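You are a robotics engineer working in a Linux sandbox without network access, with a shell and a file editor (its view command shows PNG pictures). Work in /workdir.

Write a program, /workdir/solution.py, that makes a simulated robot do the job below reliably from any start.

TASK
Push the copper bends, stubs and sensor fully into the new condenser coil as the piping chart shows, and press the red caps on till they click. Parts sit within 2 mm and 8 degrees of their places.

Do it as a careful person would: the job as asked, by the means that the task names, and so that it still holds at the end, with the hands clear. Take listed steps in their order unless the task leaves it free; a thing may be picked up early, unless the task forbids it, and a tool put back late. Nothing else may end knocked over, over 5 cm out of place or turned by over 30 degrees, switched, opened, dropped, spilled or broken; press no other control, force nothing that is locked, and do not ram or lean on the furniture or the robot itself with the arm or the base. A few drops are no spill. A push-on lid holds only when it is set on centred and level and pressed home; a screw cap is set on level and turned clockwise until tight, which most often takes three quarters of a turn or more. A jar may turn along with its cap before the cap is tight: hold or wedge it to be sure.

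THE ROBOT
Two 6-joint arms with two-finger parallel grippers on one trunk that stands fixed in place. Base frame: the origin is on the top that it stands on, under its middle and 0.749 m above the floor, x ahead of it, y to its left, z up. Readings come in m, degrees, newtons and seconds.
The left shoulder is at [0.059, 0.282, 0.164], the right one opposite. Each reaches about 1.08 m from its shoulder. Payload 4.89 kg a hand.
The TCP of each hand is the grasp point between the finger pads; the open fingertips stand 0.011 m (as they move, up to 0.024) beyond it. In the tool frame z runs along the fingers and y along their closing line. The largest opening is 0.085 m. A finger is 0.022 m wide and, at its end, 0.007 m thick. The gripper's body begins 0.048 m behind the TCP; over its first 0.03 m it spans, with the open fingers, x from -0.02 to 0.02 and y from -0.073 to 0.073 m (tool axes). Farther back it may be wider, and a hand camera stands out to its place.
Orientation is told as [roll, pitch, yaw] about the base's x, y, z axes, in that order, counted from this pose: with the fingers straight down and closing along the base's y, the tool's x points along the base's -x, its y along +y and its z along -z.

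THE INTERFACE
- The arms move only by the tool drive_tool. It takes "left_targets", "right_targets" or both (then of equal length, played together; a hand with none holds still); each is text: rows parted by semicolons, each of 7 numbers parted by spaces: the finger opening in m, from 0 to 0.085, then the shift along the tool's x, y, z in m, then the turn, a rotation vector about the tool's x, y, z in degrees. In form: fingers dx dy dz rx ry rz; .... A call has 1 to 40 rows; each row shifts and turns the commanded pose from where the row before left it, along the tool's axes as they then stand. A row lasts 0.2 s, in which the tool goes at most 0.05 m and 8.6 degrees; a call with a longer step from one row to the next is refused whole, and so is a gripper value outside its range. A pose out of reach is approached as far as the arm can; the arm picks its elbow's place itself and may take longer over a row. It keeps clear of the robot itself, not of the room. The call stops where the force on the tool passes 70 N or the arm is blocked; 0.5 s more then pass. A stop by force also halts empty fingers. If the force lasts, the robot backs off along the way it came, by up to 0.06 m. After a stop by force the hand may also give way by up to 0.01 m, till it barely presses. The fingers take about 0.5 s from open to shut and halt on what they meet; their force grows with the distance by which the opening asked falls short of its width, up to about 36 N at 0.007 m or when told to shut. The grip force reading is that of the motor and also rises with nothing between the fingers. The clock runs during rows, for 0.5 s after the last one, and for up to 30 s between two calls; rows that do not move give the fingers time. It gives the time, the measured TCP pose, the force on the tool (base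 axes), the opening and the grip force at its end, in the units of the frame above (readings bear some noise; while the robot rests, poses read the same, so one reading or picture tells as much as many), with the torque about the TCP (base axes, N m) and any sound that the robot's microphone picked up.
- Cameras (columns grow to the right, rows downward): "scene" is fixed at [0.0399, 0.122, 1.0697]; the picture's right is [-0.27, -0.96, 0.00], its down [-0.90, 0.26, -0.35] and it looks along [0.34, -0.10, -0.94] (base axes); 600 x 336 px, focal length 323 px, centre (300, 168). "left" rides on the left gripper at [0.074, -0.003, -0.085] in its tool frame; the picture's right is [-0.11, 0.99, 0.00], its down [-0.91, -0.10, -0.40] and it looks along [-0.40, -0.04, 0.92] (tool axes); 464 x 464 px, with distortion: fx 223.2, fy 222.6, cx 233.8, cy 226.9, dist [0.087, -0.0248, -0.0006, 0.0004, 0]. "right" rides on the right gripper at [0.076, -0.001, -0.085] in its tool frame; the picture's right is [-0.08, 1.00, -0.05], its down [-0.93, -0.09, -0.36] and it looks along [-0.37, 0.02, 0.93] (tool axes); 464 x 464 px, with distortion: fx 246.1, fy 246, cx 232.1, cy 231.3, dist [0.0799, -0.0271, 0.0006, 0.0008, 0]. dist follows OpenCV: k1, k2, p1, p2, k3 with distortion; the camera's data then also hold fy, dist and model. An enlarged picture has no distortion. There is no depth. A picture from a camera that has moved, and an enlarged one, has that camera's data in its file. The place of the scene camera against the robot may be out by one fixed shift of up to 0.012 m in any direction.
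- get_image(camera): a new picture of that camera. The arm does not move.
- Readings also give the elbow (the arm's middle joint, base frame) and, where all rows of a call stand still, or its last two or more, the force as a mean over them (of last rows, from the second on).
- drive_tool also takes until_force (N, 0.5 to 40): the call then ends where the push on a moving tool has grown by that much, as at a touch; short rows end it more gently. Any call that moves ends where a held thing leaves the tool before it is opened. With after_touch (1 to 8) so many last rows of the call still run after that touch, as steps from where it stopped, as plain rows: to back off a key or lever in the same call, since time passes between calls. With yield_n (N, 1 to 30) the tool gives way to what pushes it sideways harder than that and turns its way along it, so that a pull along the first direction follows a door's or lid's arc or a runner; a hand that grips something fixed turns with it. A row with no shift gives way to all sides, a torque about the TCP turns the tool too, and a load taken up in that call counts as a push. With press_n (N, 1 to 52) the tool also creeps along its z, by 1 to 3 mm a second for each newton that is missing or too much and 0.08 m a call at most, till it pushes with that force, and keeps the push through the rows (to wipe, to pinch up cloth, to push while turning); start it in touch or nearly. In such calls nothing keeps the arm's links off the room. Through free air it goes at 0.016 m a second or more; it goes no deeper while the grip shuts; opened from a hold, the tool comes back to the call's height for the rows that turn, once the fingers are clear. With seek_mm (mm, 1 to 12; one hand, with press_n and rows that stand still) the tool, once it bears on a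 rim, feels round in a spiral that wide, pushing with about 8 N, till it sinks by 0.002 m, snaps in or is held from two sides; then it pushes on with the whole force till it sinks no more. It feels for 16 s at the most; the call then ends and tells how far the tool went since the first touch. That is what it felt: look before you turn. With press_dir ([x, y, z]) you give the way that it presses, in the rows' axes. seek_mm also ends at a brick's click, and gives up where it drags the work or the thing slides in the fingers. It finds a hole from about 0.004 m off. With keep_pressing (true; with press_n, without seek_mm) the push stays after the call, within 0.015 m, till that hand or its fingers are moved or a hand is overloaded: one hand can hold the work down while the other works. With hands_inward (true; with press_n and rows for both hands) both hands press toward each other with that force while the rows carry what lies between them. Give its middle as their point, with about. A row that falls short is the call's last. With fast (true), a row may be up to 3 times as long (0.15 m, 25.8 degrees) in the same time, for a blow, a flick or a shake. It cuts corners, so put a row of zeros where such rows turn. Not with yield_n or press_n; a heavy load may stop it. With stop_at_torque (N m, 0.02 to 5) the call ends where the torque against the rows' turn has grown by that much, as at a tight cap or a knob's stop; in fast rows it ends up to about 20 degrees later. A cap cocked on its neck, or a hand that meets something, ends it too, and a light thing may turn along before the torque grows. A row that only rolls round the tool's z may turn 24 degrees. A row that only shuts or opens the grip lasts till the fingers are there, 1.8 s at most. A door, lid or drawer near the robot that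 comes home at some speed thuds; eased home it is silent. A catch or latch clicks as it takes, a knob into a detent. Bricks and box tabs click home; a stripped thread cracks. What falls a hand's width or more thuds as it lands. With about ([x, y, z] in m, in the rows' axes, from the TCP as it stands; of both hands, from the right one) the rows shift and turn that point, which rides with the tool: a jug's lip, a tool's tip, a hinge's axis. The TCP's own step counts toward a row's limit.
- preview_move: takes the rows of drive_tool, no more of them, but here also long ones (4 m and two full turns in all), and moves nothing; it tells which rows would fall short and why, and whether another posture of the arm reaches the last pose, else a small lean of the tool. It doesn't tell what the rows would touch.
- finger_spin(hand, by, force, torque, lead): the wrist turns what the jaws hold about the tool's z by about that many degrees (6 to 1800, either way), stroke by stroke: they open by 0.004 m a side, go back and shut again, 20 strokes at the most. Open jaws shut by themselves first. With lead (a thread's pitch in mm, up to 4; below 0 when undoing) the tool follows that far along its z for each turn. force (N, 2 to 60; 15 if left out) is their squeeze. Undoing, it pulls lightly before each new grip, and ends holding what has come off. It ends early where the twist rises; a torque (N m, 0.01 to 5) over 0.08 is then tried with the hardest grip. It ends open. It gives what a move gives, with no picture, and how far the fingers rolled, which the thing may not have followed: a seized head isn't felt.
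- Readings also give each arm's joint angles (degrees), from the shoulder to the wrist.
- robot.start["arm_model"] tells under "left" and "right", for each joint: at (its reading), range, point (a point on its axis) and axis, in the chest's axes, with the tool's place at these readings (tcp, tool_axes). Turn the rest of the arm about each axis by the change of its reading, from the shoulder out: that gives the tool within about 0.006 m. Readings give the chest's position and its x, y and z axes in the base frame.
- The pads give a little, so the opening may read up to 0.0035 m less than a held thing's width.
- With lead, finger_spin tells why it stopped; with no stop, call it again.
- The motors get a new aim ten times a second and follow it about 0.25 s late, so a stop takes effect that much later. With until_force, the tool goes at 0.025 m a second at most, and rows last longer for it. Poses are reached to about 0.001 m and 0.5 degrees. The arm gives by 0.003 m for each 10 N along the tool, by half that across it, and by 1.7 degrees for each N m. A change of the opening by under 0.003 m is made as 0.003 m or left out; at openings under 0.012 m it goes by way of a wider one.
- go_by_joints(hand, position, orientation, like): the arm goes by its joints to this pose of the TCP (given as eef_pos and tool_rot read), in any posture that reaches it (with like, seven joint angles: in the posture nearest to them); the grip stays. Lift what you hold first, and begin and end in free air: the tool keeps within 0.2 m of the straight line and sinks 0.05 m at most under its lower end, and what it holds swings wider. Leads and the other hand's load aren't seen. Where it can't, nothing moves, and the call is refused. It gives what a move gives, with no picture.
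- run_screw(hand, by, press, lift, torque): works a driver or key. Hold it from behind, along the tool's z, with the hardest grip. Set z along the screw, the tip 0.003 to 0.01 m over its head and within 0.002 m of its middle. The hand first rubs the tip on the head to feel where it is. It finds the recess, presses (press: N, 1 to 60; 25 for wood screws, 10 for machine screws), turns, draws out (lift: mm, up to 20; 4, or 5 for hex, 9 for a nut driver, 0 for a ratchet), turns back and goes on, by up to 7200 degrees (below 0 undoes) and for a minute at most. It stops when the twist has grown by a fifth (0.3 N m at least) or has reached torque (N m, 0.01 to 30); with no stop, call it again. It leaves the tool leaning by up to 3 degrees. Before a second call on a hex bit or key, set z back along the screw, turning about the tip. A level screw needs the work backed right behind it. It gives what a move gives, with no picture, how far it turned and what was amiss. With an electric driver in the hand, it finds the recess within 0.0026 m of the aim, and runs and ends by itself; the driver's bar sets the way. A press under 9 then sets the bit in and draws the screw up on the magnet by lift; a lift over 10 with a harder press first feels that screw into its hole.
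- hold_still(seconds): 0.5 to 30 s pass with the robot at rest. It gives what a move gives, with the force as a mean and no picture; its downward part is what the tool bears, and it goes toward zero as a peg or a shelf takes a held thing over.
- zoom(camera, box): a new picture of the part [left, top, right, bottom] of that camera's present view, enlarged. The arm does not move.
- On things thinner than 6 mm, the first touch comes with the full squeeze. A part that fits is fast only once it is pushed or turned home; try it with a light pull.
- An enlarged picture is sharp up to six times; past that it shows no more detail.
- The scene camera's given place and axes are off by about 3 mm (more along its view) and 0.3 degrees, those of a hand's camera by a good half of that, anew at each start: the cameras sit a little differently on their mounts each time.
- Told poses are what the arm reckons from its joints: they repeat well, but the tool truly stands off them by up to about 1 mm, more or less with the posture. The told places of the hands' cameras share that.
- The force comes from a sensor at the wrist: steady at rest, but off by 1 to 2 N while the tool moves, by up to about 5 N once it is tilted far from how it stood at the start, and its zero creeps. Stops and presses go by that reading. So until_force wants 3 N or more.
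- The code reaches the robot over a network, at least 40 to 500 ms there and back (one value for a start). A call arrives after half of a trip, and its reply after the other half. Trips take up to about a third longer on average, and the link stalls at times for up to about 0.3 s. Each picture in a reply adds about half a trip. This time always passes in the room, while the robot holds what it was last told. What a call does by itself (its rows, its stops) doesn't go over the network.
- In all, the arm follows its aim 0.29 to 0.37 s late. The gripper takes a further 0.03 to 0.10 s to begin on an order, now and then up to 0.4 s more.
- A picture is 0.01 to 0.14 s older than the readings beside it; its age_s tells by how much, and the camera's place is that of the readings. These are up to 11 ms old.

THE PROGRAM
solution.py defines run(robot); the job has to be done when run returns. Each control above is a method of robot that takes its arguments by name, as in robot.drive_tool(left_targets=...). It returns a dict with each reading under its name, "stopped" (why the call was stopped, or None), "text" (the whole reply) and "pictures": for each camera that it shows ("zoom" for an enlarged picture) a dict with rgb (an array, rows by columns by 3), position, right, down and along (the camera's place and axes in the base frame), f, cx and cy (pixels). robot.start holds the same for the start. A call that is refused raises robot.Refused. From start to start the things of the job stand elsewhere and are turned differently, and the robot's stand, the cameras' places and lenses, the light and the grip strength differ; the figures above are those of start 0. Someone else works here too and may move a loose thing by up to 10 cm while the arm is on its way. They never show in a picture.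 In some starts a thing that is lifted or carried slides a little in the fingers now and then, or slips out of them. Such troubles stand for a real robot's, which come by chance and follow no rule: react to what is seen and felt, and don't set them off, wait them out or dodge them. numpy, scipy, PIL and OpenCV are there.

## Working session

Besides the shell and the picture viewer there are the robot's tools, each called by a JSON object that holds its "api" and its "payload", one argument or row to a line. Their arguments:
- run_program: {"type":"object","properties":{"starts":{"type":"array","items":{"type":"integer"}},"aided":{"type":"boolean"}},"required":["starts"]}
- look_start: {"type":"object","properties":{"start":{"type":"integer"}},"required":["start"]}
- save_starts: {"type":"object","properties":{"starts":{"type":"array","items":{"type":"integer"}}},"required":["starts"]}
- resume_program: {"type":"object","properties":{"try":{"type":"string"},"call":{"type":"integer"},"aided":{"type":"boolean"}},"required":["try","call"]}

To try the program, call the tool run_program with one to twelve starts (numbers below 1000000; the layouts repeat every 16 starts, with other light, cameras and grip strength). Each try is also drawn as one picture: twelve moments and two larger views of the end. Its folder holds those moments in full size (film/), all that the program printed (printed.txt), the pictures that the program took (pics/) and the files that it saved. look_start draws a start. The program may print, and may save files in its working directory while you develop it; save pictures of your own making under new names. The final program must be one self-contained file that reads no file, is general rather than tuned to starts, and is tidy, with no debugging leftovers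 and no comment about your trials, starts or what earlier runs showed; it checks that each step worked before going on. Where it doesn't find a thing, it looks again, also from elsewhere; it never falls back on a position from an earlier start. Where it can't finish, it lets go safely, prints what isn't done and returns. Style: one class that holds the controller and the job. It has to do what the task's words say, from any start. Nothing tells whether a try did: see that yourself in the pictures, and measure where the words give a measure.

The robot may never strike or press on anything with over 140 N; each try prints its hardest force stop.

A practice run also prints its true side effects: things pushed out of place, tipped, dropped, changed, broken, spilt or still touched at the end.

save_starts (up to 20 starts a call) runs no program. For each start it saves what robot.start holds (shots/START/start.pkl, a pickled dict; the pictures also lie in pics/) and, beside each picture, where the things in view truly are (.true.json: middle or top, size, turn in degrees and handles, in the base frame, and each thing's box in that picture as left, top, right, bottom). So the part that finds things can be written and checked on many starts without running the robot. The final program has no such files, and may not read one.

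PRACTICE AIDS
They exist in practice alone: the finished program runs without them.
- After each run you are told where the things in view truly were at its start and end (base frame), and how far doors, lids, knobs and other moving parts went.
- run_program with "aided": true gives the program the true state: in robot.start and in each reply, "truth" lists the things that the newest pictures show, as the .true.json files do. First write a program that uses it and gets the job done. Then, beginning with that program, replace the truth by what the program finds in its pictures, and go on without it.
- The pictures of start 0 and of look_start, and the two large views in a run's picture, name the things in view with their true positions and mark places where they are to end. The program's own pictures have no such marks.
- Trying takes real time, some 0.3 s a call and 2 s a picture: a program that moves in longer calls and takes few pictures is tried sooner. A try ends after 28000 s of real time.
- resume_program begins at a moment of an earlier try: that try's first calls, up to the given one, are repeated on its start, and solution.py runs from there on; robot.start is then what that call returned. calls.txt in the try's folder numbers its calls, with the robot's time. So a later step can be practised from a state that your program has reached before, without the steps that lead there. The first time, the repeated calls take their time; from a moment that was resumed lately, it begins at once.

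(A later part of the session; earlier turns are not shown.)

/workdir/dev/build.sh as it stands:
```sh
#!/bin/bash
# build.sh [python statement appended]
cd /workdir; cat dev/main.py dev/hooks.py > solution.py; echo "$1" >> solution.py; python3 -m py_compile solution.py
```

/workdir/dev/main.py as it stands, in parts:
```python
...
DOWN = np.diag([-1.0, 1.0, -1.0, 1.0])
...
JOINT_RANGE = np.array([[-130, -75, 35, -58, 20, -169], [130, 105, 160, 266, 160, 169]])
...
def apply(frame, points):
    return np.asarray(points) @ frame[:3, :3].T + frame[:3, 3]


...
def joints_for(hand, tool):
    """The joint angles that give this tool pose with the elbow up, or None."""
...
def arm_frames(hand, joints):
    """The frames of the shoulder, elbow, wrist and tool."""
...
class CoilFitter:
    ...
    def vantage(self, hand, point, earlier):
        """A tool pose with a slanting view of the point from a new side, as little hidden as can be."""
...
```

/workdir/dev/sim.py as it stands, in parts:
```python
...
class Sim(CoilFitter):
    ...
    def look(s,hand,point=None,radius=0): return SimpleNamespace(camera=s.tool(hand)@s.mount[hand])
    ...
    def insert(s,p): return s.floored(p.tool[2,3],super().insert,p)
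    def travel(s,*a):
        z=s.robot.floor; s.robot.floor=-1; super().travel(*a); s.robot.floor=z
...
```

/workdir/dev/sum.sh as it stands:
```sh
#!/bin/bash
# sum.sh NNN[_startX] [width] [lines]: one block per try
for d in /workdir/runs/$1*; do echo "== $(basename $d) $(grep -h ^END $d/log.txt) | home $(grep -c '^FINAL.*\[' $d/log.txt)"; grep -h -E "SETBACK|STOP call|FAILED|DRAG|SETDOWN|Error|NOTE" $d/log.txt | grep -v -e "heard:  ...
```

```bash
cd /workdir/dev; cat > simx.py <<'E'
"""deadlock stress: cross-body looks, looks at outlying things, strays out of the joint range"""
import sim
from sim import *
class X(sim.Sim):
    def handle(s,part,kinds):
        r=s.rng
        for _ in range(2):
            if r.random()<.5:
                h=('left','right')[r.integers(2)]; p=apply(s.W,(r.uniform(-.15,.2),r.uniform(-.42,.42),.015))
                if r.random()<.25: h='left'; p=apply(s.W,(r.uniform(-.15,.1),r.uniform(.42,.6),.01))
                views=[]
                try:
                    for _ in range(3): s.travel(h,s.vantage(h,p,views)); views.append(s.look(h))
                except RuntimeError: s.refusals=getattr(s,'refusals',0)+1
                q=joints_for(h,s.aim[h])
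                if q is not None and abs(q-JOINT_RANGE).min()<6:
                    i,j=np.unravel_index(abs(q-JOINT_RANGE).argmin(),(2,6)); q[j]=JOINT_RANGE[i,j]+(2*i-1)*1.5
                    T=arm_frames(h,q)[3]; s.aim[h]=s.robot.cmd[h]=T
                    s.state=s.robot.st=dict(s.robot.st,**{h+'_eef_pos':T[:3,3],h+'_tool_rot':Rotation.from_matrix((T@DOWN)[:3,:3]).as_euler('xyz',True),h+'_joint angles':np.insert(q,2,0)}); s.downs+=100
        return super().handle(part,kinds)
sim.Sim=X
if __name__=='__main__':
    for r in Pool(2).imap_unordered(sim.one,range(int(sys.argv[1]),int(sys.argv[2]))): print(r,flush=True)
E
timeout 570 python3 simx.py 0 16 2>&1 | grep -v -e slow -e UNREACH | cut -c1-190
```

```text
1: home 17 y -0.03 t 1019 cpu 26 drops 0 downs 0
0: home 17 y -0.01 t 1135 cpu 32 drops 0 downs 200
2: home 17 y -0.03 t 931 cpu 23 drops 0 downs 0
3: home 17 y -0.16 t 1061 cpu 24 drops 0 downs 100
4: home 17 y -0.01 t 1276 cpu 61 drops 0 downs 202
6: home 17 y -0.04 t 1076 cpu 21 drops 0 downs 100
5: home 17 y -0.10 t 1174 cpu 92 drops 0 downs 202
8: home 17 y -0.06 t 1057 cpu 24 drops 0 downs 100
7: home 17 y -0.09 t 1142 cpu 63 drops 0 downs 2
9: home 17 y -0.15 t 1001 cpu 24 drops 0 downs 0
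11: home 17 y -0.28 t 1086 cpu 23 drops 0 downs 200
12: home 17 y -0.07 t 1032 cpu 20 drops 0 downs 100
10: home 17 y -0.15 t 1184 cpu 73 drops 0 downs 202
14: home 17 y -0.16 t 1033 cpu 24 drops 0 downs 0
     survey views 10
13: home 17 y -0.06 t 1170 cpu 56 drops 0 downs 302
15: home 17 y 0.01 t 1051 cpu 23 drops 0 downs 200
```

```bash
cd /workdir/dev; cp main.py main_v12.py; ./build.sh "MAXT=3000; MAXSET=20"; (timeout 2400 python3 simx.py 16 64 > /tmp/simx.txt 2>&1 &)
```

```text
(no output)
```

{"api": "run_program", "payload": {
  "starts": [79,84,82,75,88,89,90,91,92,93,94,95],
  "aided": true
}}

```text
start 79: the program ran to its end; ended at 1077 s after 590 calls; force stops 0; side effects: none; picture: runs/027_start79/film.png
truly, at the start (base frame, m): short return bend middle [0.2, 0.138, 0.017], turned 37.0 degrees; short return bend middle [0.459, 0.201, 0.017], turned -145.0 degrees; short return bend middle [0.206, 0.429, 0.017], turned 19.0 degrees; short return bend middle [0.495, 0.267, 0.017], turned -148.0 degrees; short return bend middle [0.308, -0.419, 0.017], turned 37.0 degrees; short return bend middle [0.249, -0.324, 0.017], turned -29.0 degrees; short return bend middle [0.373, -0.423, 0.017], turned 155.0 degrees; short return bend middle [0.564, -0.359, 0.017], turned -179.0 degrees; tall crossover bend middle [0.346, 0.32, 0.033], turned -84.0 degrees; collared gas stub middle [0.208, 0.277, 0.023], turned 172.0 degrees; tall crossover bend middle [0.414, -0.286, 0.033], turned -84.0 degrees; necked liquid stub middle [0.445, -0.382, 0.02], turned -38.0 degrees; collared gas stub middle [0.459, -0.037, 0.023], turned -59.0 degrees; blue coil sensor middle [0.491, 0.128, 0.019], turned 26.0 degrees; red dust cap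 middle [0.252, 0.03, 0.006], turned 109.0 degrees; red dust cap middle [0.436, 0.011, 0.006], turned -62.0 degrees
truly, at the end (base frame, m): short return bend middle [0.332, 0.043, 0.104], turned 36.0 degrees; short return bend middle [0.327, 0.09, 0.104], turned 156.0 degrees; short return bend middle [0.317, 0.184, 0.104], turned -24.0 degrees; short return bend middle [0.307, 0.143, 0.104], turned 96.0 degrees; short return bend middle [0.339, -0.019, 0.104], turned 36.0 degrees; short return bend middle [0.355, -0.159, 0.104], turned -24.0 degrees; short return bend middle [0.344, -0.065, 0.104], turned 156.0 degrees; short return bend middle [0.364, -0.119, 0.104], turned 96.0 degrees; tall crossover bend middle [0.327, 0.09, 0.112], turned 66.0 degrees; necked liquid stub middle [0.348, 0.022, 0.107], turned 116.0 degrees; collared gas stub middle [0.334, 0.146, 0.11], turned 179.0 degrees; tall crossover bend middle [0.344, -0.066, 0.112], turned 66.0 degrees; necked liquid stub middle [0.323, 0.003, 0.107], turned -61.0 degrees; collared gas stub middle [0.337, -0.121, 0.11], turned -48.0 degrees; blue coil sensor middle [0.294, 0.008, 0.092], turned 30.0 degrees; red dust cap middle [0.334, 0.146, 0.132], turned 87.0 degrees
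All parts are pressed home.

start 84: the program ran to its end; ended at 1798 s after 915 calls; force stops 0; side effects: none; picture: runs/027_start84/film.png
truly, at the start (base frame, m): short return bend middle [0.34, 0.39, 0.012], turned 124.0 degrees; short return bend middle [0.221, 0.237, 0.012], turned -62.0 degrees; short return bend middle [0.395, 0.061, 0.012], turned -9.0 degrees; short return bend middle [0.409, -0.035, 0.012], turned 88.0 degrees; short return bend middle [0.399, -0.414, 0.012], turned -131.0 degrees; short return bend middle [0.357, -0.024, 0.012], turned -75.0 degrees; short return bend middle [0.139, -0.291, 0.012], turned -130.0 degrees; tall crossover bend middle [0.355, 0.285, 0.027], turned -95.0 degrees; collared gas stub middle [0.445, 0.127, 0.018], turned -36.0 degrees; tall crossover bend middle [0.304, -0.323, 0.027], turned -95.0 degrees; red dust cap middle [0.45, -0.245, 0.002], turned -27.0 degrees; piping chart middle [0.564, 0.0, 0.124], turned -99.0 degrees; black test plug middle [0.41, 0.444, 0.0], turned 38.0 degrees
truly, at the end (base frame, m): short return bend middle [0.28, -0.09, 0.095], turned -35.0 degrees; short return bend middle [0.293, 0.059, 0.095], turned -35.0 degrees; short return bend middle [0.284, 0.113, 0.095], turned 84.0 degrees; short return bend middle [0.284, -0.045, 0.095], turned 25.0 degrees; short return bend middle [0.289, -0.144, 0.095], turned -95.0 degrees; short return bend middle [0.289, 0.015, 0.095], turned -155.0 degrees; short return bend middle [0.273, -0.179, 0.095], turned 145.0 degrees; tall crossover bend middle [0.293, 0.06, 0.103], turned -125.0 degrees; necked liquid stub middle [0.273, -0.022, 0.098], turned 80.0 degrees; collared gas stub middle [0.31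, 0.111, 0.101], turned -38.0 degrees; tall crossover bend middle [0.28, -0.09, 0.103], turned -125.0 degrees; necked liquid stub middle [0.3, -0.009, 0.098], turned -102.0 degrees; collared gas stub middle [0.263, -0.141, 0.101], turned -37.0 degrees; blue coil sensor middle [0.246, -0.012, 0.084], turned -116.0 degrees; red dust cap middle [0.299, 0.098, 0.088], turned 61.0 degrees; red dust cap middle [0.263, -0.141, 0.122], turned 60.0 degrees
Not done: cap at back 2

start 82: the program ran to its end; ended at 1123 s after 588 calls; force stops 0; side effects: none; picture: runs/027_start82/film.png
truly, at the start (base frame, m): short return bend middle [0.223, 0.166, 0.015], turned 36.0 degrees; short return bend middle [0.361, 0.354, 0.015], turned -13.0 degrees; short return bend middle [0.409, 0.16, 0.015], turned -44.0 degrees; short return bend middle [0.412, 0.014, 0.019], turned -141.0 degrees; short return bend middle [0.276, 0.025, 0.015], turned 100.0 degrees; short return bend middle [0.592, -0.289, 0.015], turned -74.0 degrees; short return bend middle [0.432, -0.421, 0.015], turned -49.0 degrees; short return bend middle [0.505, -0.163, 0.015], turned 136.0 degrees; tall crossover bend middle [0.384, 0.274, 0.03], turned -87.0 degrees; necked liquid stub middle [0.466, 0.382, 0.018], turned -95.0 degrees; collared gas stub middle [0.467, -0.071, 0.021], turned 51.0 degrees; tall crossover bend middle [0.414, -0.335, 0.03], turned -87.0 degrees; necked liquid stub middle [0.515, -0.045, 0.018], turned -103.0 degrees; collared gas stub middle [0.514, -0.284, 0.021], turned 109.0 degrees; red dust cap middle [0.28, 0.369, 0.005], turned -121.0 degrees; red dust cap middle [0.252, -0.309, 0.005], turned -125.0 degrees
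truly, at the end (base frame, m): short return bend middle [0.336, 0.097, 0.1], turned -87.0 degrees; short return bend middle [0.347, 0.135, 0.1], turned -27.0 degrees; short return bend middle [0.352, 0.044, 0.1], turned -27.0 degrees; short return bend middle [0.357, -0.063, 0.1], turned -147.0 degrees; short return bend middle [0.354, -0.002, 0.1], turned -147.0 degrees; short return bend middle [0.359, -0.109, 0.1], turned -27.0 degrees; short return bend middle [0.375, -0.162, 0.1], turned -87.0 degrees; short return bend middle [0.364, -0.2, 0.1], turned 153.0 degrees; tall crossover bend middle [0.352, 0.044, 0.108], turned 63.0 degrees; necked liquid stub middle [0.368, -0.024, 0.103], turned -151.0 degrees; collared gas stub middle [0.362, 0.098, 0.106], turned 55.0 degrees; tall crossover bend middle [0.359, -0.109, 0.108], turned 63.0 degrees; necked liquid stub middle [0.342, -0.041, 0.103], turned -70.0 degrees; collared gas stub middle [0.349, -0.163, 0.106], turned 113.0 degrees; blue coil sensor middle [0.314, -0.035, 0.088], turned 149.0 degrees; red dust cap middle [0.362, 0.098, 0.127], turned -119.0 degrees
All parts are pressed home.

start 75: the program ran to its end; ended at 1315 s after 653 calls; force stops 1, the hardest at 90 N; side effects: none; picture: runs/027_start75/film.png
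truly, at the start (base frame, m): short return bend middle [0.342, 0.142, 0.012], turned -9.0 degrees; short return bend middle [0.248, 0.151, 0.012], turned 155.0 degrees; short return bend middle [0.525, 0.02, 0.012], turned -163.0 degrees; short return bend middle [0.405, -0.197, 0.012], turned -6.0 degrees; short return bend middle [0.28, -0.729, 0.012], turned 39.0 degrees; short return bend middle [0.455, -0.404, 0.012], turned -104.0 degrees; short return bend middle [0.211, -0.334, 0.012], turned 104.0 degrees; short return bend middle [0.32, -0.507, 0.012], turned 155.0 degrees; tall crossover bend middle [0.383, 0.017, 0.028], turned -96.0 degrees; necked liquid stub middle [0.437, -0.101, 0.015], turned -61.0 degrees; collared gas stub middle [0.396, -0.245, 0.018], turned -148.0 degrees; tall crossover bend middle [0.324, -0.59, 0.028], turned -96.0 degrees; necked liquid stub middle [0.168, -0.672, 0.015], turned -171.0 degrees; collared gas stub middle [0.464, -0.578, 0.018], turned -30.0 degrees; blue coil sensor middle [0.386, -0.353, 0.014], turned -62.0 degrees; red dust cap middle [0.236, -0.148, 0.002], turned -50.0 degrees
truly, at the end (base frame, m): short return bend middle [0.326, -0.111, 0.099], turned -36.0 degrees; short return bend middle [0.309, -0.149, 0.099], turned -96.0 degrees; short return bend middle [0.293, -0.454, 0.099], turned 144.0 degrees; short return bend middle [0.306, -0.314, 0.099], turned -155.0 degrees; short return bend middle [0.313, -0.251, 0.099], turned 24.0 degrees; short return bend middle [0.31, -0.416, 0.099], turned -96.0 degrees; short return bend middle [0.317, -0.204, 0.099], turned 144.0 degrees; short return bend middle [0.301, -0.36, 0.099], turned 144.0 degrees; tall crossover bend middle [0.317,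 -0.205, 0.107], turned -126.0 degrees; necked liquid stub middle [0.295, -0.289, 0.102], turned -43.0 degrees; collared gas stub middle [0.283, -0.414, 0.105], turned -155.0 degrees; tall crossover bend middle [0.301, -0.361, 0.107], turned -126.0 degrees; necked liquid stub middle [0.323, -0.276, 0.102], turned -180.0 degrees; collared gas stub middle [0.336, -0.151, 0.105], turned 55.0 degrees; blue coil sensor middle [0.267, -0.278, 0.087], turned -97.0 degrees; red dust cap middle [0.336, -0.151, 0.127], turned -28.0 degrees
All parts are pressed home.

start 88: the program ran to its end; ended at 1094 s after 623 calls; force stops 0; side effects: none; picture: runs/027_start88/film.png
truly, at the start (base frame, m): short return bend middle [0.603, 0.191, 0.018], turned 136.0 degrees; short return bend middle [0.438, -0.114, 0.018], turned -90.0 degrees; short return bend middle [0.518, 0.232, 0.018], turned 101.0 degrees; short return bend middle [0.246, 0.286, 0.018], turned -105.0 degrees; short return bend middle [0.276, -0.482, 0.018], turned -87.0 degrees; short return bend middle [0.323, -0.477, 0.018], turned -35.0 degrees; short return bend middle [0.498, -0.395, 0.018], turned -130.0 degrees; short return bend middle [0.409, -0.483, 0.018], turned 66.0 degrees; tall crossover bend middle [0.405, 0.241, 0.034], turned -93.0 degrees; necked liquid stub middle [0.433, -0.045, 0.021], turned -62.0 degrees; collared gas stub middle [0.471, -0.141, 0.024], turned -110.0 degrees; tall crossover bend middle [0.371, -0.368, 0.034], turned -93.0 degrees; necked liquid stub middle [0.479, -0.243, 0.021], turned -125.0 degrees; collared gas stub middle [0.418, -0.226, 0.024], turned -65.0 degrees; red dust cap middle [0.571, 0.309, 0.008], turned -55.0 degrees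; red dust cap middle [0.439, 0.017, 0.008], turned -71.0 degrees
truly, at the end (base frame, m): short return bend middle [0.348, 0.018, 0.105], turned 147.0 degrees; short return bend middle [0.334, -0.232, 0.105], turned -33.0 degrees; short return bend middle [0.338, 0.073, 0.105], turned -93.0 degrees; short return bend middle [0.345, -0.03, 0.105], turned 27.0 degrees; short return bend middle [0.35, -0.195, 0.105], turned 87.0 degrees; short return bend middle [0.34, -0.139, 0.105], turned 147.0 degrees; short return bend middle [0.342, -0.092, 0.105], turned 27.0 degrees; tall crossover bend middle [0.349, 0.017, 0.113], turned -123.0 degrees; necked liquid stub middle [0.33, -0.068, 0.108], turned -121.0 degrees; tall crossover bend middle [0.339, -0.139, 0.113], turned -123.0 degrees; necked liquid stub middle [0.358, -0.054, 0.108], turned -97.0 degrees; collared gas stub middle [0.323, -0.193, 0.111], turned -64.0 degrees; blue coil sensor middle [0.302, -0.059, 0.093], turned 54.0 degrees; red dust cap middle [0.365, 0.071, 0.133], turned -58.0 degrees; red dust cap middle [0.323, -0.193, 0.133], turned 150.0 degrees; piping chart middle [0.609, -0.09, 0.128], turned -96.0 degrees
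All parts are pressed home.

start 89: the program ran to its end; ended at 2027 s after 815 calls; force stops 0; side effects: none; picture: runs/027_start89/film.png
truly, at the start (base frame, m): short return bend middle [0.469, -0.039, 0.015], turned -47.0 degrees; short return bend middle [0.66, 0.094, 0.015], turned 73.0 degrees; short return bend middle [0.205, -0.071, 0.015], turned 167.0 degrees; short return bend middle [0.307, 0.265, 0.015], turned -135.0 degrees; short return bend middle [0.456, -0.253, 0.015], turned -35.0 degrees; short return bend middle [0.482, -0.312, 0.015], turned -10.0 degrees; short return bend middle [0.322, -0.557, 0.015], turned -3.0 degrees; short return bend middle [0.244, -0.293, 0.015], turned -158.0 degrees; tall crossover bend middle [0.415, 0.155, 0.031], turned -93.0 degrees; necked liquid stub middle [0.468, 0.223, 0.018], turned 7.0 degrees; collared gas stub middle [0.504, -0.112, 0.021], turned -179.0 degrees; tall crossover bend middle [0.381, -0.454, 0.031], turned -93.0 degrees; necked liquid stub middle [0.454, -0.178, 0.018], turned -93.0 degrees; collared gas stub middle [0.329, -0.448, 0.029], turned -17.0 degrees; blue coil sensor middle [0.413, -0.137, 0.017], turned 176.0 degrees; red dust cap middle [0.447, -0.099, 0.005], turned -128.0 degrees
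truly, at the end (base frame, m): short return bend middle [0.345, -0.314, 0.1], turned -33.0 degrees; short return bend middle [0.356, -0.116, 0.1], turned 27.0 degrees; short return bend middle [0.348, -0.017, 0.1], turned -93.0 degrees; short return bend middle [0.363, 0.021, 0.1], turned 147.0 degrees; short return bend middle [0.359, -0.071, 0.1], turned -33.0 degrees; short return bend middle [0.35, -0.223, 0.1], turned -33.0 degrees; short return bend middle [0.361, -0.277, 0.1], turned 87.0 degrees; short return bend middle [0.352, -0.177, 0.1], turned -153.0 degrees; tall crossover bend middle [0.359, -0.071, 0.108], turned -123.0 degrees; necked liquid stub middle [0.368, -0.14, 0.103], turned -59.0 degrees; collared gas stub middle [0.334, -0.276, 0.106], turned -178.0 degrees; tall crossover bend middle [0.35, -0.223, 0.108], turned -123.0 degrees; necked liquid stub middle [0.341, -0.154, 0.103], turned -24.0 degrees; collared gas stub middle [0.329, -0.448, 0.029], turned -17.0 degrees; red dust cap middle [0.447, -0.099, 0.005], turned -128.0 degrees; yellow test plug middle [0.322, 0.473, 0.003], turned 121.0 degrees
CRASH

start 90: the program ran to its end; ended at 1541 s after 701 calls; force stops 0; side effects: none; picture: runs/027_start90/film.png
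truly, at the start (base frame, m): short return bend middle [0.451, 0.28, 0.014], turned 93.0 degrees; short return bend middle [0.508, 0.159, 0.014], turned -53.0 degrees; short return bend middle [0.35, 0.272, 0.014], turned -65.0 degrees; short return bend middle [0.422, -0.036, 0.014], turned -13.0 degrees; short return bend middle [0.228, -0.192, 0.014], turned -154.0 degrees; short return bend middle [0.455, -0.209, 0.014], turned -118.0 degrees; short return bend middle [0.385, -0.295, 0.001], turned 84.0 degrees; short return bend middle [0.175, -0.539, 0.014], turned -141.0 degrees; tall crossover bend middle [0.394, 0.162, 0.03], turned -94.0 degrees; necked liquid stub middle [0.414, 0.256, 0.017], turned -122.0 degrees; collared gas stub middle [0.465, 0.03, 0.02], turned -80.0 degrees; tall crossover bend middle [0.348, -0.453, 0.03], turned -94.0 degrees; necked liquid stub middle [0.427, -0.28, 0.017], turned 42.0 degrees; collared gas stub middle [0.319, -0.572, 0.02], turned 23.0 degrees; red dust cap middle [0.221, -0.271, 0.004], turned 121.0 degrees; red dust cap middle [0.443, -0.14, 0.004], turned -54.0 degrees
truly, at the end (base frame, m): short return bend middle [0.332, -0.068, 0.099], turned 146.0 degrees; short return bend middle [0.323, -0.014, 0.099], turned 86.0 degrees; short return bend middle [0.339, 0.024, 0.099], turned -34.0 degrees; short return bend middle [0.314, -0.313, 0.099], turned 146.0 degrees; short return bend middle [0.324, -0.176, 0.099], turned -154.0 degrees; short return bend middle [0.33, -0.276, 0.099], turned -94.0 degrees; short return bend middle [0.329, -0.114, 0.099], turned 26.0 degrees; short return bend middle [0.321, -0.222, 0.099], turned -34.0 degrees; tall crossover bend middle [0.332, -0.068, 0.107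], turned -124.0 degrees; necked liquid stub middle [0.34, -0.138, 0.103], turned 178.0 degrees; collared gas stub middle [0.349, -0.016, 0.106], turned -85.0 degrees; tall crossover bend middle [0.321, -0.222, 0.107], turned -124.0 degrees; necked liquid stub middle [0.313, -0.152, 0.103], turned -8.0 degrees; collared gas stub middle [0.304, -0.274, 0.106], turned 58.0 degrees; blue coil sensor middle [0.285, -0.143, 0.088], turned 146.0 degrees; red dust cap middle [0.349, -0.016, 0.127], turned -180.0 degrees
All parts are pressed home.

start 91: the program ran to its end; ended at 1049 s after 581 calls; force stops 0; side effects: none; picture: runs/027_start91/film.png
truly, at the start (base frame, m): short return bend middle [0.248, 0.151, 0.012], turned 155.0 degrees; short return bend middle [0.525, 0.02, 0.012], turned -163.0 degrees; short return bend middle [0.405, -0.197, 0.012], turned -6.0 degrees; short return bend middle [0.28, -0.729, 0.012], turned 39.0 degrees; short return bend middle [0.455, -0.404, 0.012], turned -104.0 degrees; short return bend middle [0.211, -0.334, 0.012], turned 104.0 degrees; short return bend middle [0.32, -0.507, 0.012], turned 155.0 degrees; tall crossover bend middle [0.383, 0.017, 0.028], turned -96.0 degrees; necked liquid stub middle [0.437, -0.101, 0.015], turned -61.0 degrees; collared gas stub middle [0.396, -0.245, 0.018], turned -148.0 degrees; tall crossover bend middle [0.324, -0.59, 0.028], turned -96.0 degrees; necked liquid stub middle [0.168, -0.672, 0.015], turned -171.0 degrees; collared gas stub middle [0.464, -0.578, 0.018], turned -30.0 degrees; blue coil sensor middle [0.386, -0.353, 0.014], turned -62.0 degrees; red dust cap middle [0.236, -0.148, 0.002], turned -50.0 degrees; red dust cap middle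 [0.378, -0.423, 0.002], turned -44.0 degrees
truly, at the end (base frame, m): short return bend middle [0.326, -0.111, 0.099], turned -36.0 degrees; short return bend middle [0.309, -0.149, 0.099], turned -96.0 degrees; short return bend middle [0.292, -0.454, 0.099], turned 144.0 degrees; short return bend middle [0.306, -0.314, 0.099], turned -156.0 degrees; short return bend middle [0.312, -0.251, 0.099], turned 24.0 degrees; short return bend middle [0.31, -0.416, 0.099], turned -96.0 degrees; short return bend middle [0.317, -0.204, 0.099], turned 144.0 degrees; short return bend middle [0.301, -0.36, 0.099], turned 144.0 degrees; tall crossover bend middle [0.317, -0.205, 0.107], turned -126.0 degrees; necked liquid stub middle [0.295, -0.289, 0.102], turned -50.0 degrees; collared gas stub middle [0.283, -0.414, 0.105], turned -157.0 degrees; tall crossover bend middle [0.301, -0.361, 0.107], turned -126.0 degrees; necked liquid stub middle [0.323, -0.276, 0.102], turned -171.0 degrees; blue coil sensor middle [0.267, -0.279, 0.087], turned 158.0 degrees; red dust cap middle [0.336, -0.151, 0.127], turned -21.0 degrees; red dust cap middle [0.283, -0.414, 0.127], turned -82.0 degrees
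All parts are pressed home.

start 92: the program ran to its end; ended at 1029 s after 582 calls; force stops 1, the hardest at 72 N; side effects: none; picture: runs/027_start92/film.png
truly, at the start (base frame, m): short return bend middle [0.248, 0.199, 0.009], turned -19.0 degrees; short return bend middle [0.315, 0.347, 0.009], turned 81.0 degrees; short return bend middle [0.255, 0.024, 0.009], turned -62.0 degrees; short return bend middle [0.415, -0.037, 0.009], turned -131.0 degrees; short return bend middle [0.237, -0.188, 0.009], turned 12.0 degrees; short return bend middle [0.212, -0.47, 0.009], turned 151.0 degrees; short return bend middle [0.203, -0.348, 0.009], turned -109.0 degrees; short return bend middle [0.389, -0.452, 0.009], turned 14.0 degrees; tall crossover bend middle [0.402, 0.235, 0.025], turned -94.0 degrees; necked liquid stub middle [0.346, 0.187, 0.02], turned 145.0 degrees; collared gas stub middle [0.24, 0.081, 0.016], turned 20.0 degrees; tall crossover bend middle [0.36, -0.374, 0.025], turned -94.0 degrees; necked liquid stub middle [0.479, -0.303, 0.013], turned -103.0 degrees; collared gas stub middle [0.43, -0.258, 0.016], turned 112.0 degrees; blue coil sensor middle [0.417, 0.08, 0.011], turned 62.0 degrees; red dust cap middle [0.453, -0.1, 0.0], turned 22.0 degrees
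truly, at the end (base frame, m): short return bend middle [0.333, 0.063, 0.093], turned 86.0 degrees; short return bend middle [0.349, 0.1, 0.093], turned -34.0 degrees; short return bend middle [0.342, 0.009, 0.093], turned -34.0 degrees; short return bend middle [0.327, -0.232, 0.093], turned 146.0 degrees; short return bend middle [0.339, -0.036, 0.093], turned 26.0 degrees; short return bend middle [0.336, -0.096, 0.093], turned -154.0 degrees; short return bend middle [0.332, -0.142, 0.093], turned 146.0 degrees; short return bend middle [0.342, -0.196, 0.093], turned 86.0 degrees; tall crossover bend middle [0.343, 0.009, 0.102], turned -124.0 degrees; necked liquid stub middle [0.351, -0.06, 0.097], turned 80.0 degrees; collared gas stub middle [0.359, 0.061, 0.1], turned 14.0 degrees; tall crossover bend middle [0.332, -0.142, 0.102], turned -124.0 degrees; necked liquid stub middle [0.324, -0.073, 0.097], turned -78.0 degrees; collared gas stub middle [0.316, -0.194, 0.1], turned 107.0 degrees; blue coil sensor middle [0.297, -0.064, 0.082], turned 86.0 degrees; red dust cap middle [0.316, -0.194, 0.121], turned -15.0 degrees
All parts are pressed home.

start 93: the program ran to its end; ended at 1385 s after 653 calls; force stops 0; side effects: none; picture: runs/027_start93/film.png
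truly, at the start (base frame, m): short return bend middle [0.391, 0.364, 0.011], turned 37.0 degrees; short return bend middle [0.555, 0.224, 0.011], turned 68.0 degrees; short return bend middle [0.247, 0.111, -0.002], turned 92.0 degrees; short return bend middle [0.418, -0.03, 0.011], turned -42.0 degrees; short return bend middle [0.429, -0.099, 0.011], turned -66.0 degrees; short return bend middle [0.354, -0.474, 0.011], turned -9.0 degrees; short return bend middle [0.206, -0.314, 0.011], turned 21.0 degrees; short return bend middle [0.226, -0.136, 0.011], turned -30.0 degrees; tall crossover bend middle [0.355, 0.246, 0.027], turned -88.0 degrees; collared gas stub middle [0.522, 0.335, 0.017], turned 112.0 degrees; tall crossover bend middle [0.375, -0.364, 0.027], turned -88.0 degrees; necked liquid stub middle [0.419, -0.186, 0.014], turned -90.0 degrees; collared gas stub middle [0.54, -0.457, 0.017], turned -67.0 degrees; blue coil sensor middle [0.406, -0.157, 0.013], turned 74.0 degrees; red dust cap middle [0.43, 0.105, 0.001], turned -154.0 degrees; red dust cap middle [0.435, -0.242, 0.001], turned -168.0 degrees
truly, at the end (base frame, m): short return bend middle [0.304, 0.07, 0.097], turned -88.0 degrees; short return bend middle [0.318, 0.017, 0.097], turned 152.0 degrees; short return bend middle [0.326, -0.23, 0.097], turned -28.0 degrees; short return bend middle [0.32, -0.03, 0.097], turned 32.0 degrees; short return bend middle [0.338, -0.192, 0.097], turned -88.0 degrees; short return bend middle [0.323, -0.138, 0.097], turned 152.0 degrees; short return bend middle [0.322, -0.092, 0.097], turned 32.0 degrees; tall crossover bend middle [0.319, 0.017, 0.105], turned 62.0 degrees; necked liquid stub middle [0.334, -0.052, 0.1], turned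 20.0 degrees; collared gas stub middle [0.33, 0.071, 0.103], turned 78.0 degrees; tall crossover bend middle [0.323, -0.138, 0.105], turned -118.0 degrees; necked liquid stub middle [0.308, -0.069, 0.1], turned -79.0 degrees; collared gas stub middle [0.312, -0.192, 0.103], turned -65.0 degrees; blue coil sensor middle [0.279, -0.062, 0.085], turned 31.0 degrees; red dust cap middle [0.33, 0.071, 0.124], turned -130.0 degrees; red dust cap middle [0.312, -0.192, 0.124], turned 177.0 degrees
All parts are pressed home.

start 94: the program ran to its end; ended at 1201 s after 592 calls; force stops 0; side effects: none; picture: runs/027_start94/film.png
truly, at the start (base frame, m): short return bend middle [0.386, 0.22, 0.016], turned 128.0 degrees; short return bend middle [0.115, 0.06, 0.016], turned 5.0 degrees; short return bend middle [0.423, 0.04, 0.016], turned 126.0 degrees; short return bend middle [0.358, -0.018, 0.016], turned -120.0 degrees; short return bend middle [0.398, -0.407, 0.016], turned -79.0 degrees; short return bend middle [0.443, -0.557, 0.016], turned -91.0 degrees; short return bend middle [0.384, -0.093, 0.016], turned 124.0 degrees; short return bend middle [0.289, -0.584, 0.016], turned 19.0 degrees; tall crossover bend middle [0.26, 0.145, 0.032], turned -87.0 degrees; necked liquid stub middle [0.395, 0.109, 0.019], turned -167.0 degrees; collared gas stub middle [0.131, -0.037, 0.022], turned -107.0 degrees; tall crossover bend middle [0.297, -0.464, 0.032], turned -87.0 degrees; necked liquid stub middle [0.329, -0.344, 0.019], turned -6.0 degrees; red dust cap middle [0.335, -0.124, 0.005], turned -26.0 degrees; red dust cap middle [0.341, -0.183, 0.005], turned 14.0 degrees; piping chart middle [0.521, -0.203, 0.126], turned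 -85.0 degrees
truly, at the end (base frame, m): short return bend middle [0.224, 0.01, 0.103], turned 154.0 degrees; short return bend middle [0.213, -0.029, 0.103], turned -87.0 degrees; short return bend middle [0.229, -0.083, 0.103], turned 153.0 degrees; short return bend middle [0.256, -0.294, 0.103], turned 93.0 degrees; short return bend middle [0.236, -0.193, 0.103], turned 33.0 degrees; short return bend middle [0.239, -0.24, 0.103], turned 153.0 degrees; short return bend middle [0.233, -0.131, 0.103], turned -147.0 degrees; short return bend middle [0.244, -0.334, 0.103], turned -27.0 degrees; tall crossover bend middle [0.23, -0.083, 0.111], turned 63.0 degrees; necked liquid stub middle [0.221, -0.17, 0.106], turned 149.0 degrees; collared gas stub middle [0.229, -0.296, 0.109], turned -99.0 degrees; tall crossover bend middle [0.239, -0.24, 0.111], turned 63.0 degrees; necked liquid stub middle [0.247, -0.153, 0.106], turned 9.0 degrees; blue coil sensor middle [0.192, -0.165, 0.091], turned 120.0 degrees; red dust cap middle [0.24, -0.028, 0.131], turned -83.0 degrees; red dust cap middle [0.229, -0.296, 0.131], turned 67.0 degrees
All parts are pressed home.

start 95: the program ran to its end; ended at 1099 s after 617 calls; force stops 0; side effects: none; picture: runs/027_start95/film.png
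truly, at the start (base frame, m): short return bend middle [0.2, 0.138, 0.017], turned 37.0 degrees; short return bend middle [0.459, 0.201, 0.017], turned -145.0 degrees; short return bend middle [0.206, 0.429, 0.017], turned 19.0 degrees; short return bend middle [0.495, 0.267, 0.017], turned -148.0 degrees; short return bend middle [0.308, -0.419, 0.017], turned 37.0 degrees; short return bend middle [0.249, -0.324, 0.017], turned -29.0 degrees; short return bend middle [0.373, -0.423, 0.017], turned 155.0 degrees; short return bend middle [0.564, -0.359, 0.017], turned -179.0 degrees; tall crossover bend middle [0.346, 0.32, 0.033], turned -84.0 degrees; necked liquid stub middle [0.229, 0.211, 0.02], turned 156.0 degrees; collared gas stub middle [0.208, 0.277, 0.023], turned 172.0 degrees; tall crossover bend middle [0.414, -0.286, 0.033], turned -84.0 degrees; necked liquid stub middle [0.445, -0.382, 0.02], turned -38.0 degrees; collared gas stub middle [0.459, -0.037, 0.023], turned -59.0 degrees; blue coil sensor middle [0.491, 0.128, 0.019], turned 26.0 degrees; red dust cap middle [0.252, 0.03, 0.006], turned 109.0 degrees
truly, at the end (base frame, m): short return bend middle [0.332, 0.043, 0.104], turned 36.0 degrees; short return bend middle [0.327, 0.091, 0.104], turned 156.0 degrees; short return bend middle [0.307, 0.143, 0.104], turned 96.0 degrees; short return bend middle [0.339, -0.019, 0.104], turned 36.0 degrees; short return bend middle [0.355, -0.159, 0.104], turned -24.0 degrees; short return bend middle [0.344, -0.065, 0.104], turned 156.0 degrees; short return bend middle [0.364, -0.119, 0.104], turned 96.0 degrees; tall crossover bend middle [0.327, 0.09, 0.112], turned 67.0 degrees; necked liquid stub middle [0.348, 0.022, 0.107], turned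 101.0 degrees; tall crossover bend middle [0.344, -0.066, 0.112], turned 66.0 degrees; necked liquid stub middle [0.323, 0.003, 0.107], turned -79.0 degrees; collared gas stub middle [0.337, -0.121, 0.11], turned -50.0 degrees; blue coil sensor middle [0.294, 0.008, 0.092], turned 30.0 degrees; red dust cap middle [0.334, 0.146, 0.132], turned 85.0 degrees; red dust cap middle [0.337, -0.121, 0.132], turned -11.0 degrees; piping chart middle [0.619, 0.043, 0.12], turned -84.0 degrees
All parts are pressed home.
```

```bash
cd /workdir/dev; cp main_v11.py ../solution.py; grep -c "home 17" /tmp/simx.txt; grep -v "home 17" /tmp/simx.txt | grep -v -e slow -e UNREACH -e "survey views" -e "calib views" | cut -c1-170 | head; ./sum.sh 027 150 9
```

```text
46
       grips 2852 with room 0 best 1.0 near []
     drag
     the left hand has no clear way ['handle', 'examine', 'travel', 'travel'] [-140.  140.    6.] z[-1.   0.1  0. ] base[195.  78.]
       grips 572 with room 0 best 0.7 near []
     drag
     the right hand has no clear way ['handle', 'drag', 'floored', 'drag', 'travel', 'travel'] [292. 258.  18.] z[-0.  0.  1.] base[605.  12.]
       grips 516 with room 0 best -10.8 near []
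     drag
     the right hand has no clear way ['handle', 'examine', 'travel', 'travel'] [ 45. 305.  35.] z[0. 0. 1.] base[366.  50.]
       grips 602 with room 0 best -9.5 near []
== 027_start75 END 17 calls 646 pics 141 t 1303.5 real 1559 cpu 91 | home 17
 NOTE call 187 [the right tool went since the first touch: [0.0004, -0.0006, -0.0083]]
 STOP call 255 stopped in row 4 (right hand): the force on the tool passed its limit at 90 N (the readings are from after the stop); the commanded pos
 STOP call 477 stopped in row 6 (right hand): the held thing left the tool; the commanded pose is now the measured one
the collared stub has slipped call 477 [measure_held, measure_held, travel, go, follow, <genexpr>, drive, check_grip]
 SETDOWN [ 514.3 -661.2 -1.5] lying call 550
== 027_start79 END 17 calls 583 pics 116 t 1067.2 real 1348 cpu 68 | home 17
== 027_start82 END 17 calls 581 pics 117 t 1112.0 real 1389 cpu 68 | home 17
== 027_start84 END 16 calls 909 pics 263 t 1789.7 real 2177 cpu 280 | home 16
 SETDOWN [174.7 117.1 -1.1] lying call 300
 SETDOWN [157.1 117.1 -6.9] upright call 321
the collared stub is gone on a closer look call 504 [examine]
 NOTE call 638 [the right tool went since the first touch: [-0.0004, 0.0, 0.0]]
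no cap is felt at back 2 call 653 [press_home, press_home]
what looked like a necked stub is none on a closer look call 733 [examine]
the collared stub is gone on a closer look call 740 [examine]
what looked like a sensor is none on a closer look call 771 [examine]
what looked like a necked stub is none on a closer look call 778 [examine]
== 027_start88 END 17 calls 616 pics 131 t 1084.7 real 1367 cpu 71 | home 17
 STOP call 466 stopped in row 5 (right hand): the held thing left the tool; the commanded pose is now the measured one
the collared stub has slipped call 466 [pick, pick, go, follow, <genexpr>, drive, check_grip]
== 027_start89  | home 0
what looked like a collared stub is none on a closer look call 521 [examine]
what looked like a necked stub is none on a closer look call 557 [examine]
what looked like a necked stub is none on a closer look call 564 [examine]
what looked like a necked stub is none on a closer look call 571 [examine]
the necked stub is gone on a closer look call 578 [examine]
the collared stub is no longer where it was call 614 [pick, pick]
what looked like a necked stub is none on a closer look call 646 [examine]
what looked like a necked stub is none on a closer look call 652 [examine]
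what looked like a necked stub is none on a closer look call 659 [examine]
== 027_start90 END 17 calls 694 pics 163 t 1528.5 real 1824 cpu 184 | home 17
 SETDOWN [ 519.4 -502.2 0.9] lying call 269
 SETDOWN [ 548.2 -402.2 -5.1] upright call 290
the necked stub is gone on a closer look call 507 [examine]
the necked stub is gone on a closer look call 539 [examine]
what looked like a necked stub is none on a closer look call 570 [examine]
== 027_start91 END 17 calls 574 pics 117 t 1037.5 real 1298 cpu 64 | home 17
== 027_start92 END 17 calls 575 pics 117 t 1019.0 real 1339 cpu 80 | home 17
 STOP call 221 stopped in row 2 (right hand): the force on the tool passed its limit at 72 N (the readings are from after the stop); the commanded pos
== 027_start93 END 17 calls 646 pics 137 t 1372.6 real 1615 cpu 95 | home 17
 SETDOWN [ 183.8 -164.9 -8.5] upright call 269
 STOP call 375 stopped in row 5 (right hand): the held thing left the tool; the commanded pose is now the measured one
the tall bend has slipped call 375 [pick, pick, go, follow, <genexpr>, drive, check_grip]
== 027_start94 END 17 calls 585 pics 119 t 1189.1 real 1559 cpu 122 | home 16
what looked like a necked stub is none on a closer look call 465 [examine]
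== 027_start95 END 17 calls 610 pics 131 t 1089.3 real 1428 cpu 94 | home 16
what looked like a necked stub is none on a closer look call 462 [examine]
```

```bash
cd /workdir/dev; cat lg.sh; ./lg.sh 027 84 495 6; ./lg.sh 027 84 610 26; echo ======89; grep -E "collared|fit .*\[ ?3[23][0-9.]* +-4[45]" ../runs/027_start89/log.txt | cut -c1-150 | head -40
```

```text
#!/bin/bash
# lg.sh run start fromcall lines
awk -v c=$3 '{ if (match($0,/call [0-9]+/)) { n=substr($0,RSTART+5,RLENGTH-5)+0; if (n>=c) f=1 } } f' /workdir/runs/$1_start$2/log.txt | grep -v -e "^    S" -e "hardest press" -e "heard: snap" -e FINAL -e picked ${5:+-e "^  feel" -e "^  press"} | sed -e "s/'handle', 'handle', //" -e "s/  */ /g" | cut -c1-150 | head -$4
HANDLE collared [280. 533.9 1. ] call 498 t 943.8 cpu 89
 fit 40 2 q 0.25 necked at [278. 534.8 -1.6] tilt 90.8
 fit 41 3 q 0.27 necked at [277.8 524.2 -0.4] tilt 93.6
SETBACK the collared stub is gone on a closer look call 504 t 962.9 ['examine']
survey 43 call 530 cpu 6.7
HANDLE necked [ 237.2 -443. 18.3] call 530 t 1005.9 cpu 109
 press cap right from [-0.1 0. 2. ] to [ 0. -0.5 -0.1] [-3.9, 2.0, 51.4] click
HANDLE cap [ 358.5 -172.6 1.3] call 619 t 1178.8 cpu 117
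 fit 50 2 q 0.91 cap at [ 358.8 -172.7 0.9] tilt 0.4 ERR [-0.2 -0.7 -1.1] truetilt 0
 pick right w 17.4 cost 0.0 tooltilt 0 room 7.2 q [ 19. 6. 140. 145. 90. -144.] call 623
 held 51 q 0.58 foot moved [-3.4 -0. -1.7] [ 0. 1.4 -0. ] cap at [406.1 -61.9 215.2] tilt 1.5 ERR [3.1 1.1 1.2] truetilt 1
 insert back 2 tooltilt 2 room 3.5 call 633
 feel [ 0.4 1.1 12.2] [-0.2, -0.4, 1.3]
 feel [ 0.5 1.1 12.1] [0.1, -0.8, 1.5]
 NOTE call 638 t 1231.0 ['the right tool went since the first touch: [-0.0004, 0.0, 0.0]']
 feel [-0.6 0.6 4.4] [-0.1, -0.6, 1.3]
 press cap right from [ 0.7 -0.4 7.5] to [-1.1 -2.4 -4.6] [-3.7, 1.1, 51.3] 
SETBACK no cap is felt at back 2 call 653 t 1255.6 ['press_home', 'press_home']
survey 53 call 679 cpu 1.8
survey 54 call 703 cpu 1.7
survey 55 call 727 cpu 2.9
HANDLE necked [258. 462.4 14.3] call 727 t 1350.1 cpu 127
 fit 56 2 q 0.45 necked at [268.3 454. -0. ] tilt 91.4
 fit 57 3 q 0.45 necked at [268.5 453.7 -0.3] tilt 91.9
SETBACK what looked like a necked stub is none on a closer look call 733 t 1368.5 ['examine']
HANDLE collared [278.8 529.4 1. ] call 734 t 1378.2 cpu 139
 fit 59 2 q 0.24 necked at [278.5 536.4 -1.3] tilt 88.1
 fit 60 3 q 0.26 necked at [278.5 536.3 -1.1] tilt 87.2
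SETBACK the collared stub is gone on a closer look call 740 t 1390.7 ['examine']
survey 62 call 765 cpu 2.2
HANDLE sensor [314. 591.1 29.1] call 765 t 1431.1 cpu 153
 fit 63 2 q 0.36 sensor at [317.2 600. 0.4] tilt 95.3
======89
    S 0.69 collared at [ 502.3 -111.9   20.6] tilt 0.0 ERR [-1.7  0.1 -0.4] truetilt 0
HANDLE collared [ 502.3 -111.9   20.6] call 396 t 835.0 cpu 78
  fit 29 2 q 0.78 collared at [ 503.  -111.    20.1] tilt 1.6 ERR [-1.   1.  -0.9] truetilt 0
  fit 34 2 q 0.67 collared at [ 328.9 -447.8   27.4] tilt 1.7 ERR [-0.1  0.2 -1.6] truetilt 0
  fit 35 3 q 0.61 collared at [ 328.8 -447.2   26.7] tilt 1.8 ERR [-0.2  0.8 -2.3] truetilt 0
HANDLE collared [ 503.  -111.    20.1] call 483 t 1083.8 cpu 144
  fit 42 2 q 0.75 collared at [ 503.6 -111.5   20.8] tilt 1.7 ERR [-0.4  0.5 -0.2] truetilt 0
  held 43 q 0.89 foot moved [-0.5 -0.8 -0.9] [ 0.6 -1.   0.1] collared at [ 472.2 -193.5  198.4] tilt 1.0 ERR [0.2 0.5 0.4] truetilt 1
  press collared right from [ 0.3 -0.1  0.6] to [ 0.1 -0.2  0.3] [-3.0, 4.7, 51.5] 
HANDLE collared [ 328.8 -447.2   26.7] call 515 t 1152.8 cpu 147
  fit 44 2 q 0.49 necked at [ 329.  -446.6   34. ] tilt 3.5
  fit 45 3 q 0.46 necked at [ 329.1 -447.2   33.9] tilt 1.4
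SETBACK what looked like a collared stub is none on a closer look call 521 t 1169.8 ['handle', 'handle', 'examine']
  fit 62 2 q 0.49 necked at [ 329.1 -447.6   33.7] tilt 1.6
  fit 63 3 q 0.55 collared at [ 330.2 -446.4   35.3] tilt 5.3 ERR [1.2 1.6 6.3] truetilt 0
SETBACK the collared stub is no longer where it was call 614 t 1427.8 ['handle', 'handle', 'pick', 'pick']
  fit 67 3 q 0.15 collared at [ 249.  -139.1   21.5] tilt 87.5
  fit 75 2 q 0.52 necked at [ 328.7 -448.1   33.8] tilt 1.4
  fit 76 3 q 0.50 necked at [ 329.  -448.2   34.1] tilt 1.7
  fit 98 2 q 0.32 collared at [ 251.3 -136.7   20.8] tilt 85.9
  fit 99 3 q 0.19 collared at [ 248.5 -139.2   21.5] tilt 90.6
```

```bash
cd /workdir/dev; ./lg.sh 027 75 230 12; echo ====; ./lg.sh 027 92 195 11; echo ====90; ./lg.sh 027 90 500 5;  ./lg.sh 027 90 532 5
```

```text
HANDLE short [ 279.7 -727.9 11.2] call 230 t 447.5 cpu 34
 fit 18 2 q 0.88 short at [ 279.9 -728.6 11.3] tilt 0.4 ERR [-0.1 0.4 -0.7] truetilt 0 dyaw -0.6
 pick right w 12.1 cost -2.5 tooltilt 0 room 15.0 q [ -75. 1. 140. 141. 90. -113.] call 234
 held 19 q 0.93 foot moved [ 0.2 -1.2 0.8] [ 0.8 -0.3 0.7] short at [ 423.4 -333.7 201.9] tilt 0.7 ERR [ 0.4 -0.7 -1.1] truetilt 0 dyaw 0.1
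 insert front 6-back 5 tooltilt 1 room 14.8 call 244
 feel [ 0.4 -0.5 6.3] [-0.8, -1.7, 0.8]
 feel [ 0.1 -0.4 0. ] [0.0, -1.0, 1.7]
 STOP call 255 stopped in row 4 (right hand): the force on the tool passed its limit at 90 N (the readings are from after the stop); the commanded pos
 press short right from [-0.2 0.2 -0.5] to [-2.1 -1.4 -0.4] [-1.3, -0.3, 2.7] 
HANDLE short [342.2 142.7 11.2] call 256 t 501.3 cpu 36
 fit 20 2 q 0.95 short at [342.3 142.3 10.7] tilt 0.3 ERR [ 0.3 0.3 -1.3] truetilt 0 dyaw -0.3
 pick right w 12.1 cost 0.1 tooltilt 0 room 34.5 q [ 51. 30. 100. 130. 90. 60.] call 261
====
HANDLE short [ 213. -469.3 8.3] call 196 t 331.9 cpu 30
 fit 16 2 q 0.94 short at [ 211.9 -469.3 8.5] tilt 0.2 ERR [-0.1 0.7 -0.5] truetilt 0 dyaw -0.3
 pick right w 11.7 cost 0.6 tooltilt 30 room 19.1 q [-51. -14. 150. 108. 101. -19.] call 200
 held 17 q 0.93 foot moved [-0.3 -0.5 -0.5] [ 0.5 -0. 0.5] short at [ 460.2 -118.3 203.4] tilt 30.0 ERR [ 0.2 -0.3 -0.6] truetilt 30 dyaw 0.5
 insert front 8-back 7 tooltilt 30 room 9.4 call 210
 feel [ 0.3 -0. 0.1] [-1.2, 1.0, 0.9]
 STOP call 221 stopped in row 2 (right hand): the force on the tool passed its limit at 72 N (the readings are from after the stop); the commanded pos
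 press short right from [-0.1 1. -0.2] to [-2. -1.4 -0.4] [-0.3, 0.4, 2.2] 
HANDLE short [ 388.7 -451.1 8.3] call 222 t 381.5 cpu 32
 fit 18 2 q 0.88 short at [ 388.4 -451.2 8.6] tilt 0.4 ERR [-0.6 0.8 -0.4] truetilt 0 dyaw 0.7
 pick right w 11.7 cost -1.4 tooltilt 0 room 7.7 q [-30. -6. 147. 142. 90. -44.] call 226
====90
HANDLE necked [316.1 439.6 24.7] call 501 t 1078.5 cpu 113
 fit 41 2 q 0.17 necked at [312.9 431.4 16.5] tilt 0.7
 fit 42 3 q 0.23 necked at [316. 433.5 1.4] tilt 90.5
SETBACK the necked stub is gone on a closer look call 507 t 1097.4 ['examine']
survey 44 call 533 cpu 5.7
survey 44 call 533 cpu 5.7
HANDLE necked [310.3 391.4 16.9] call 533 t 1150.9 cpu 133
 fit 45 2 q 0.16 necked at [311.6 396.7 16.3] tilt 1.4
 fit 46 3 q 0.22 necked at [315.2 400.8 2.3] tilt 90.8
SETBACK the necked stub is gone on a closer look call 539 t 1175.4 ['examine']
```

```bash
cd /workdir/dev; python3 show.py 027:84:51 027:89:34 027:89:44 027:89:75
```

```text
(no output)
```

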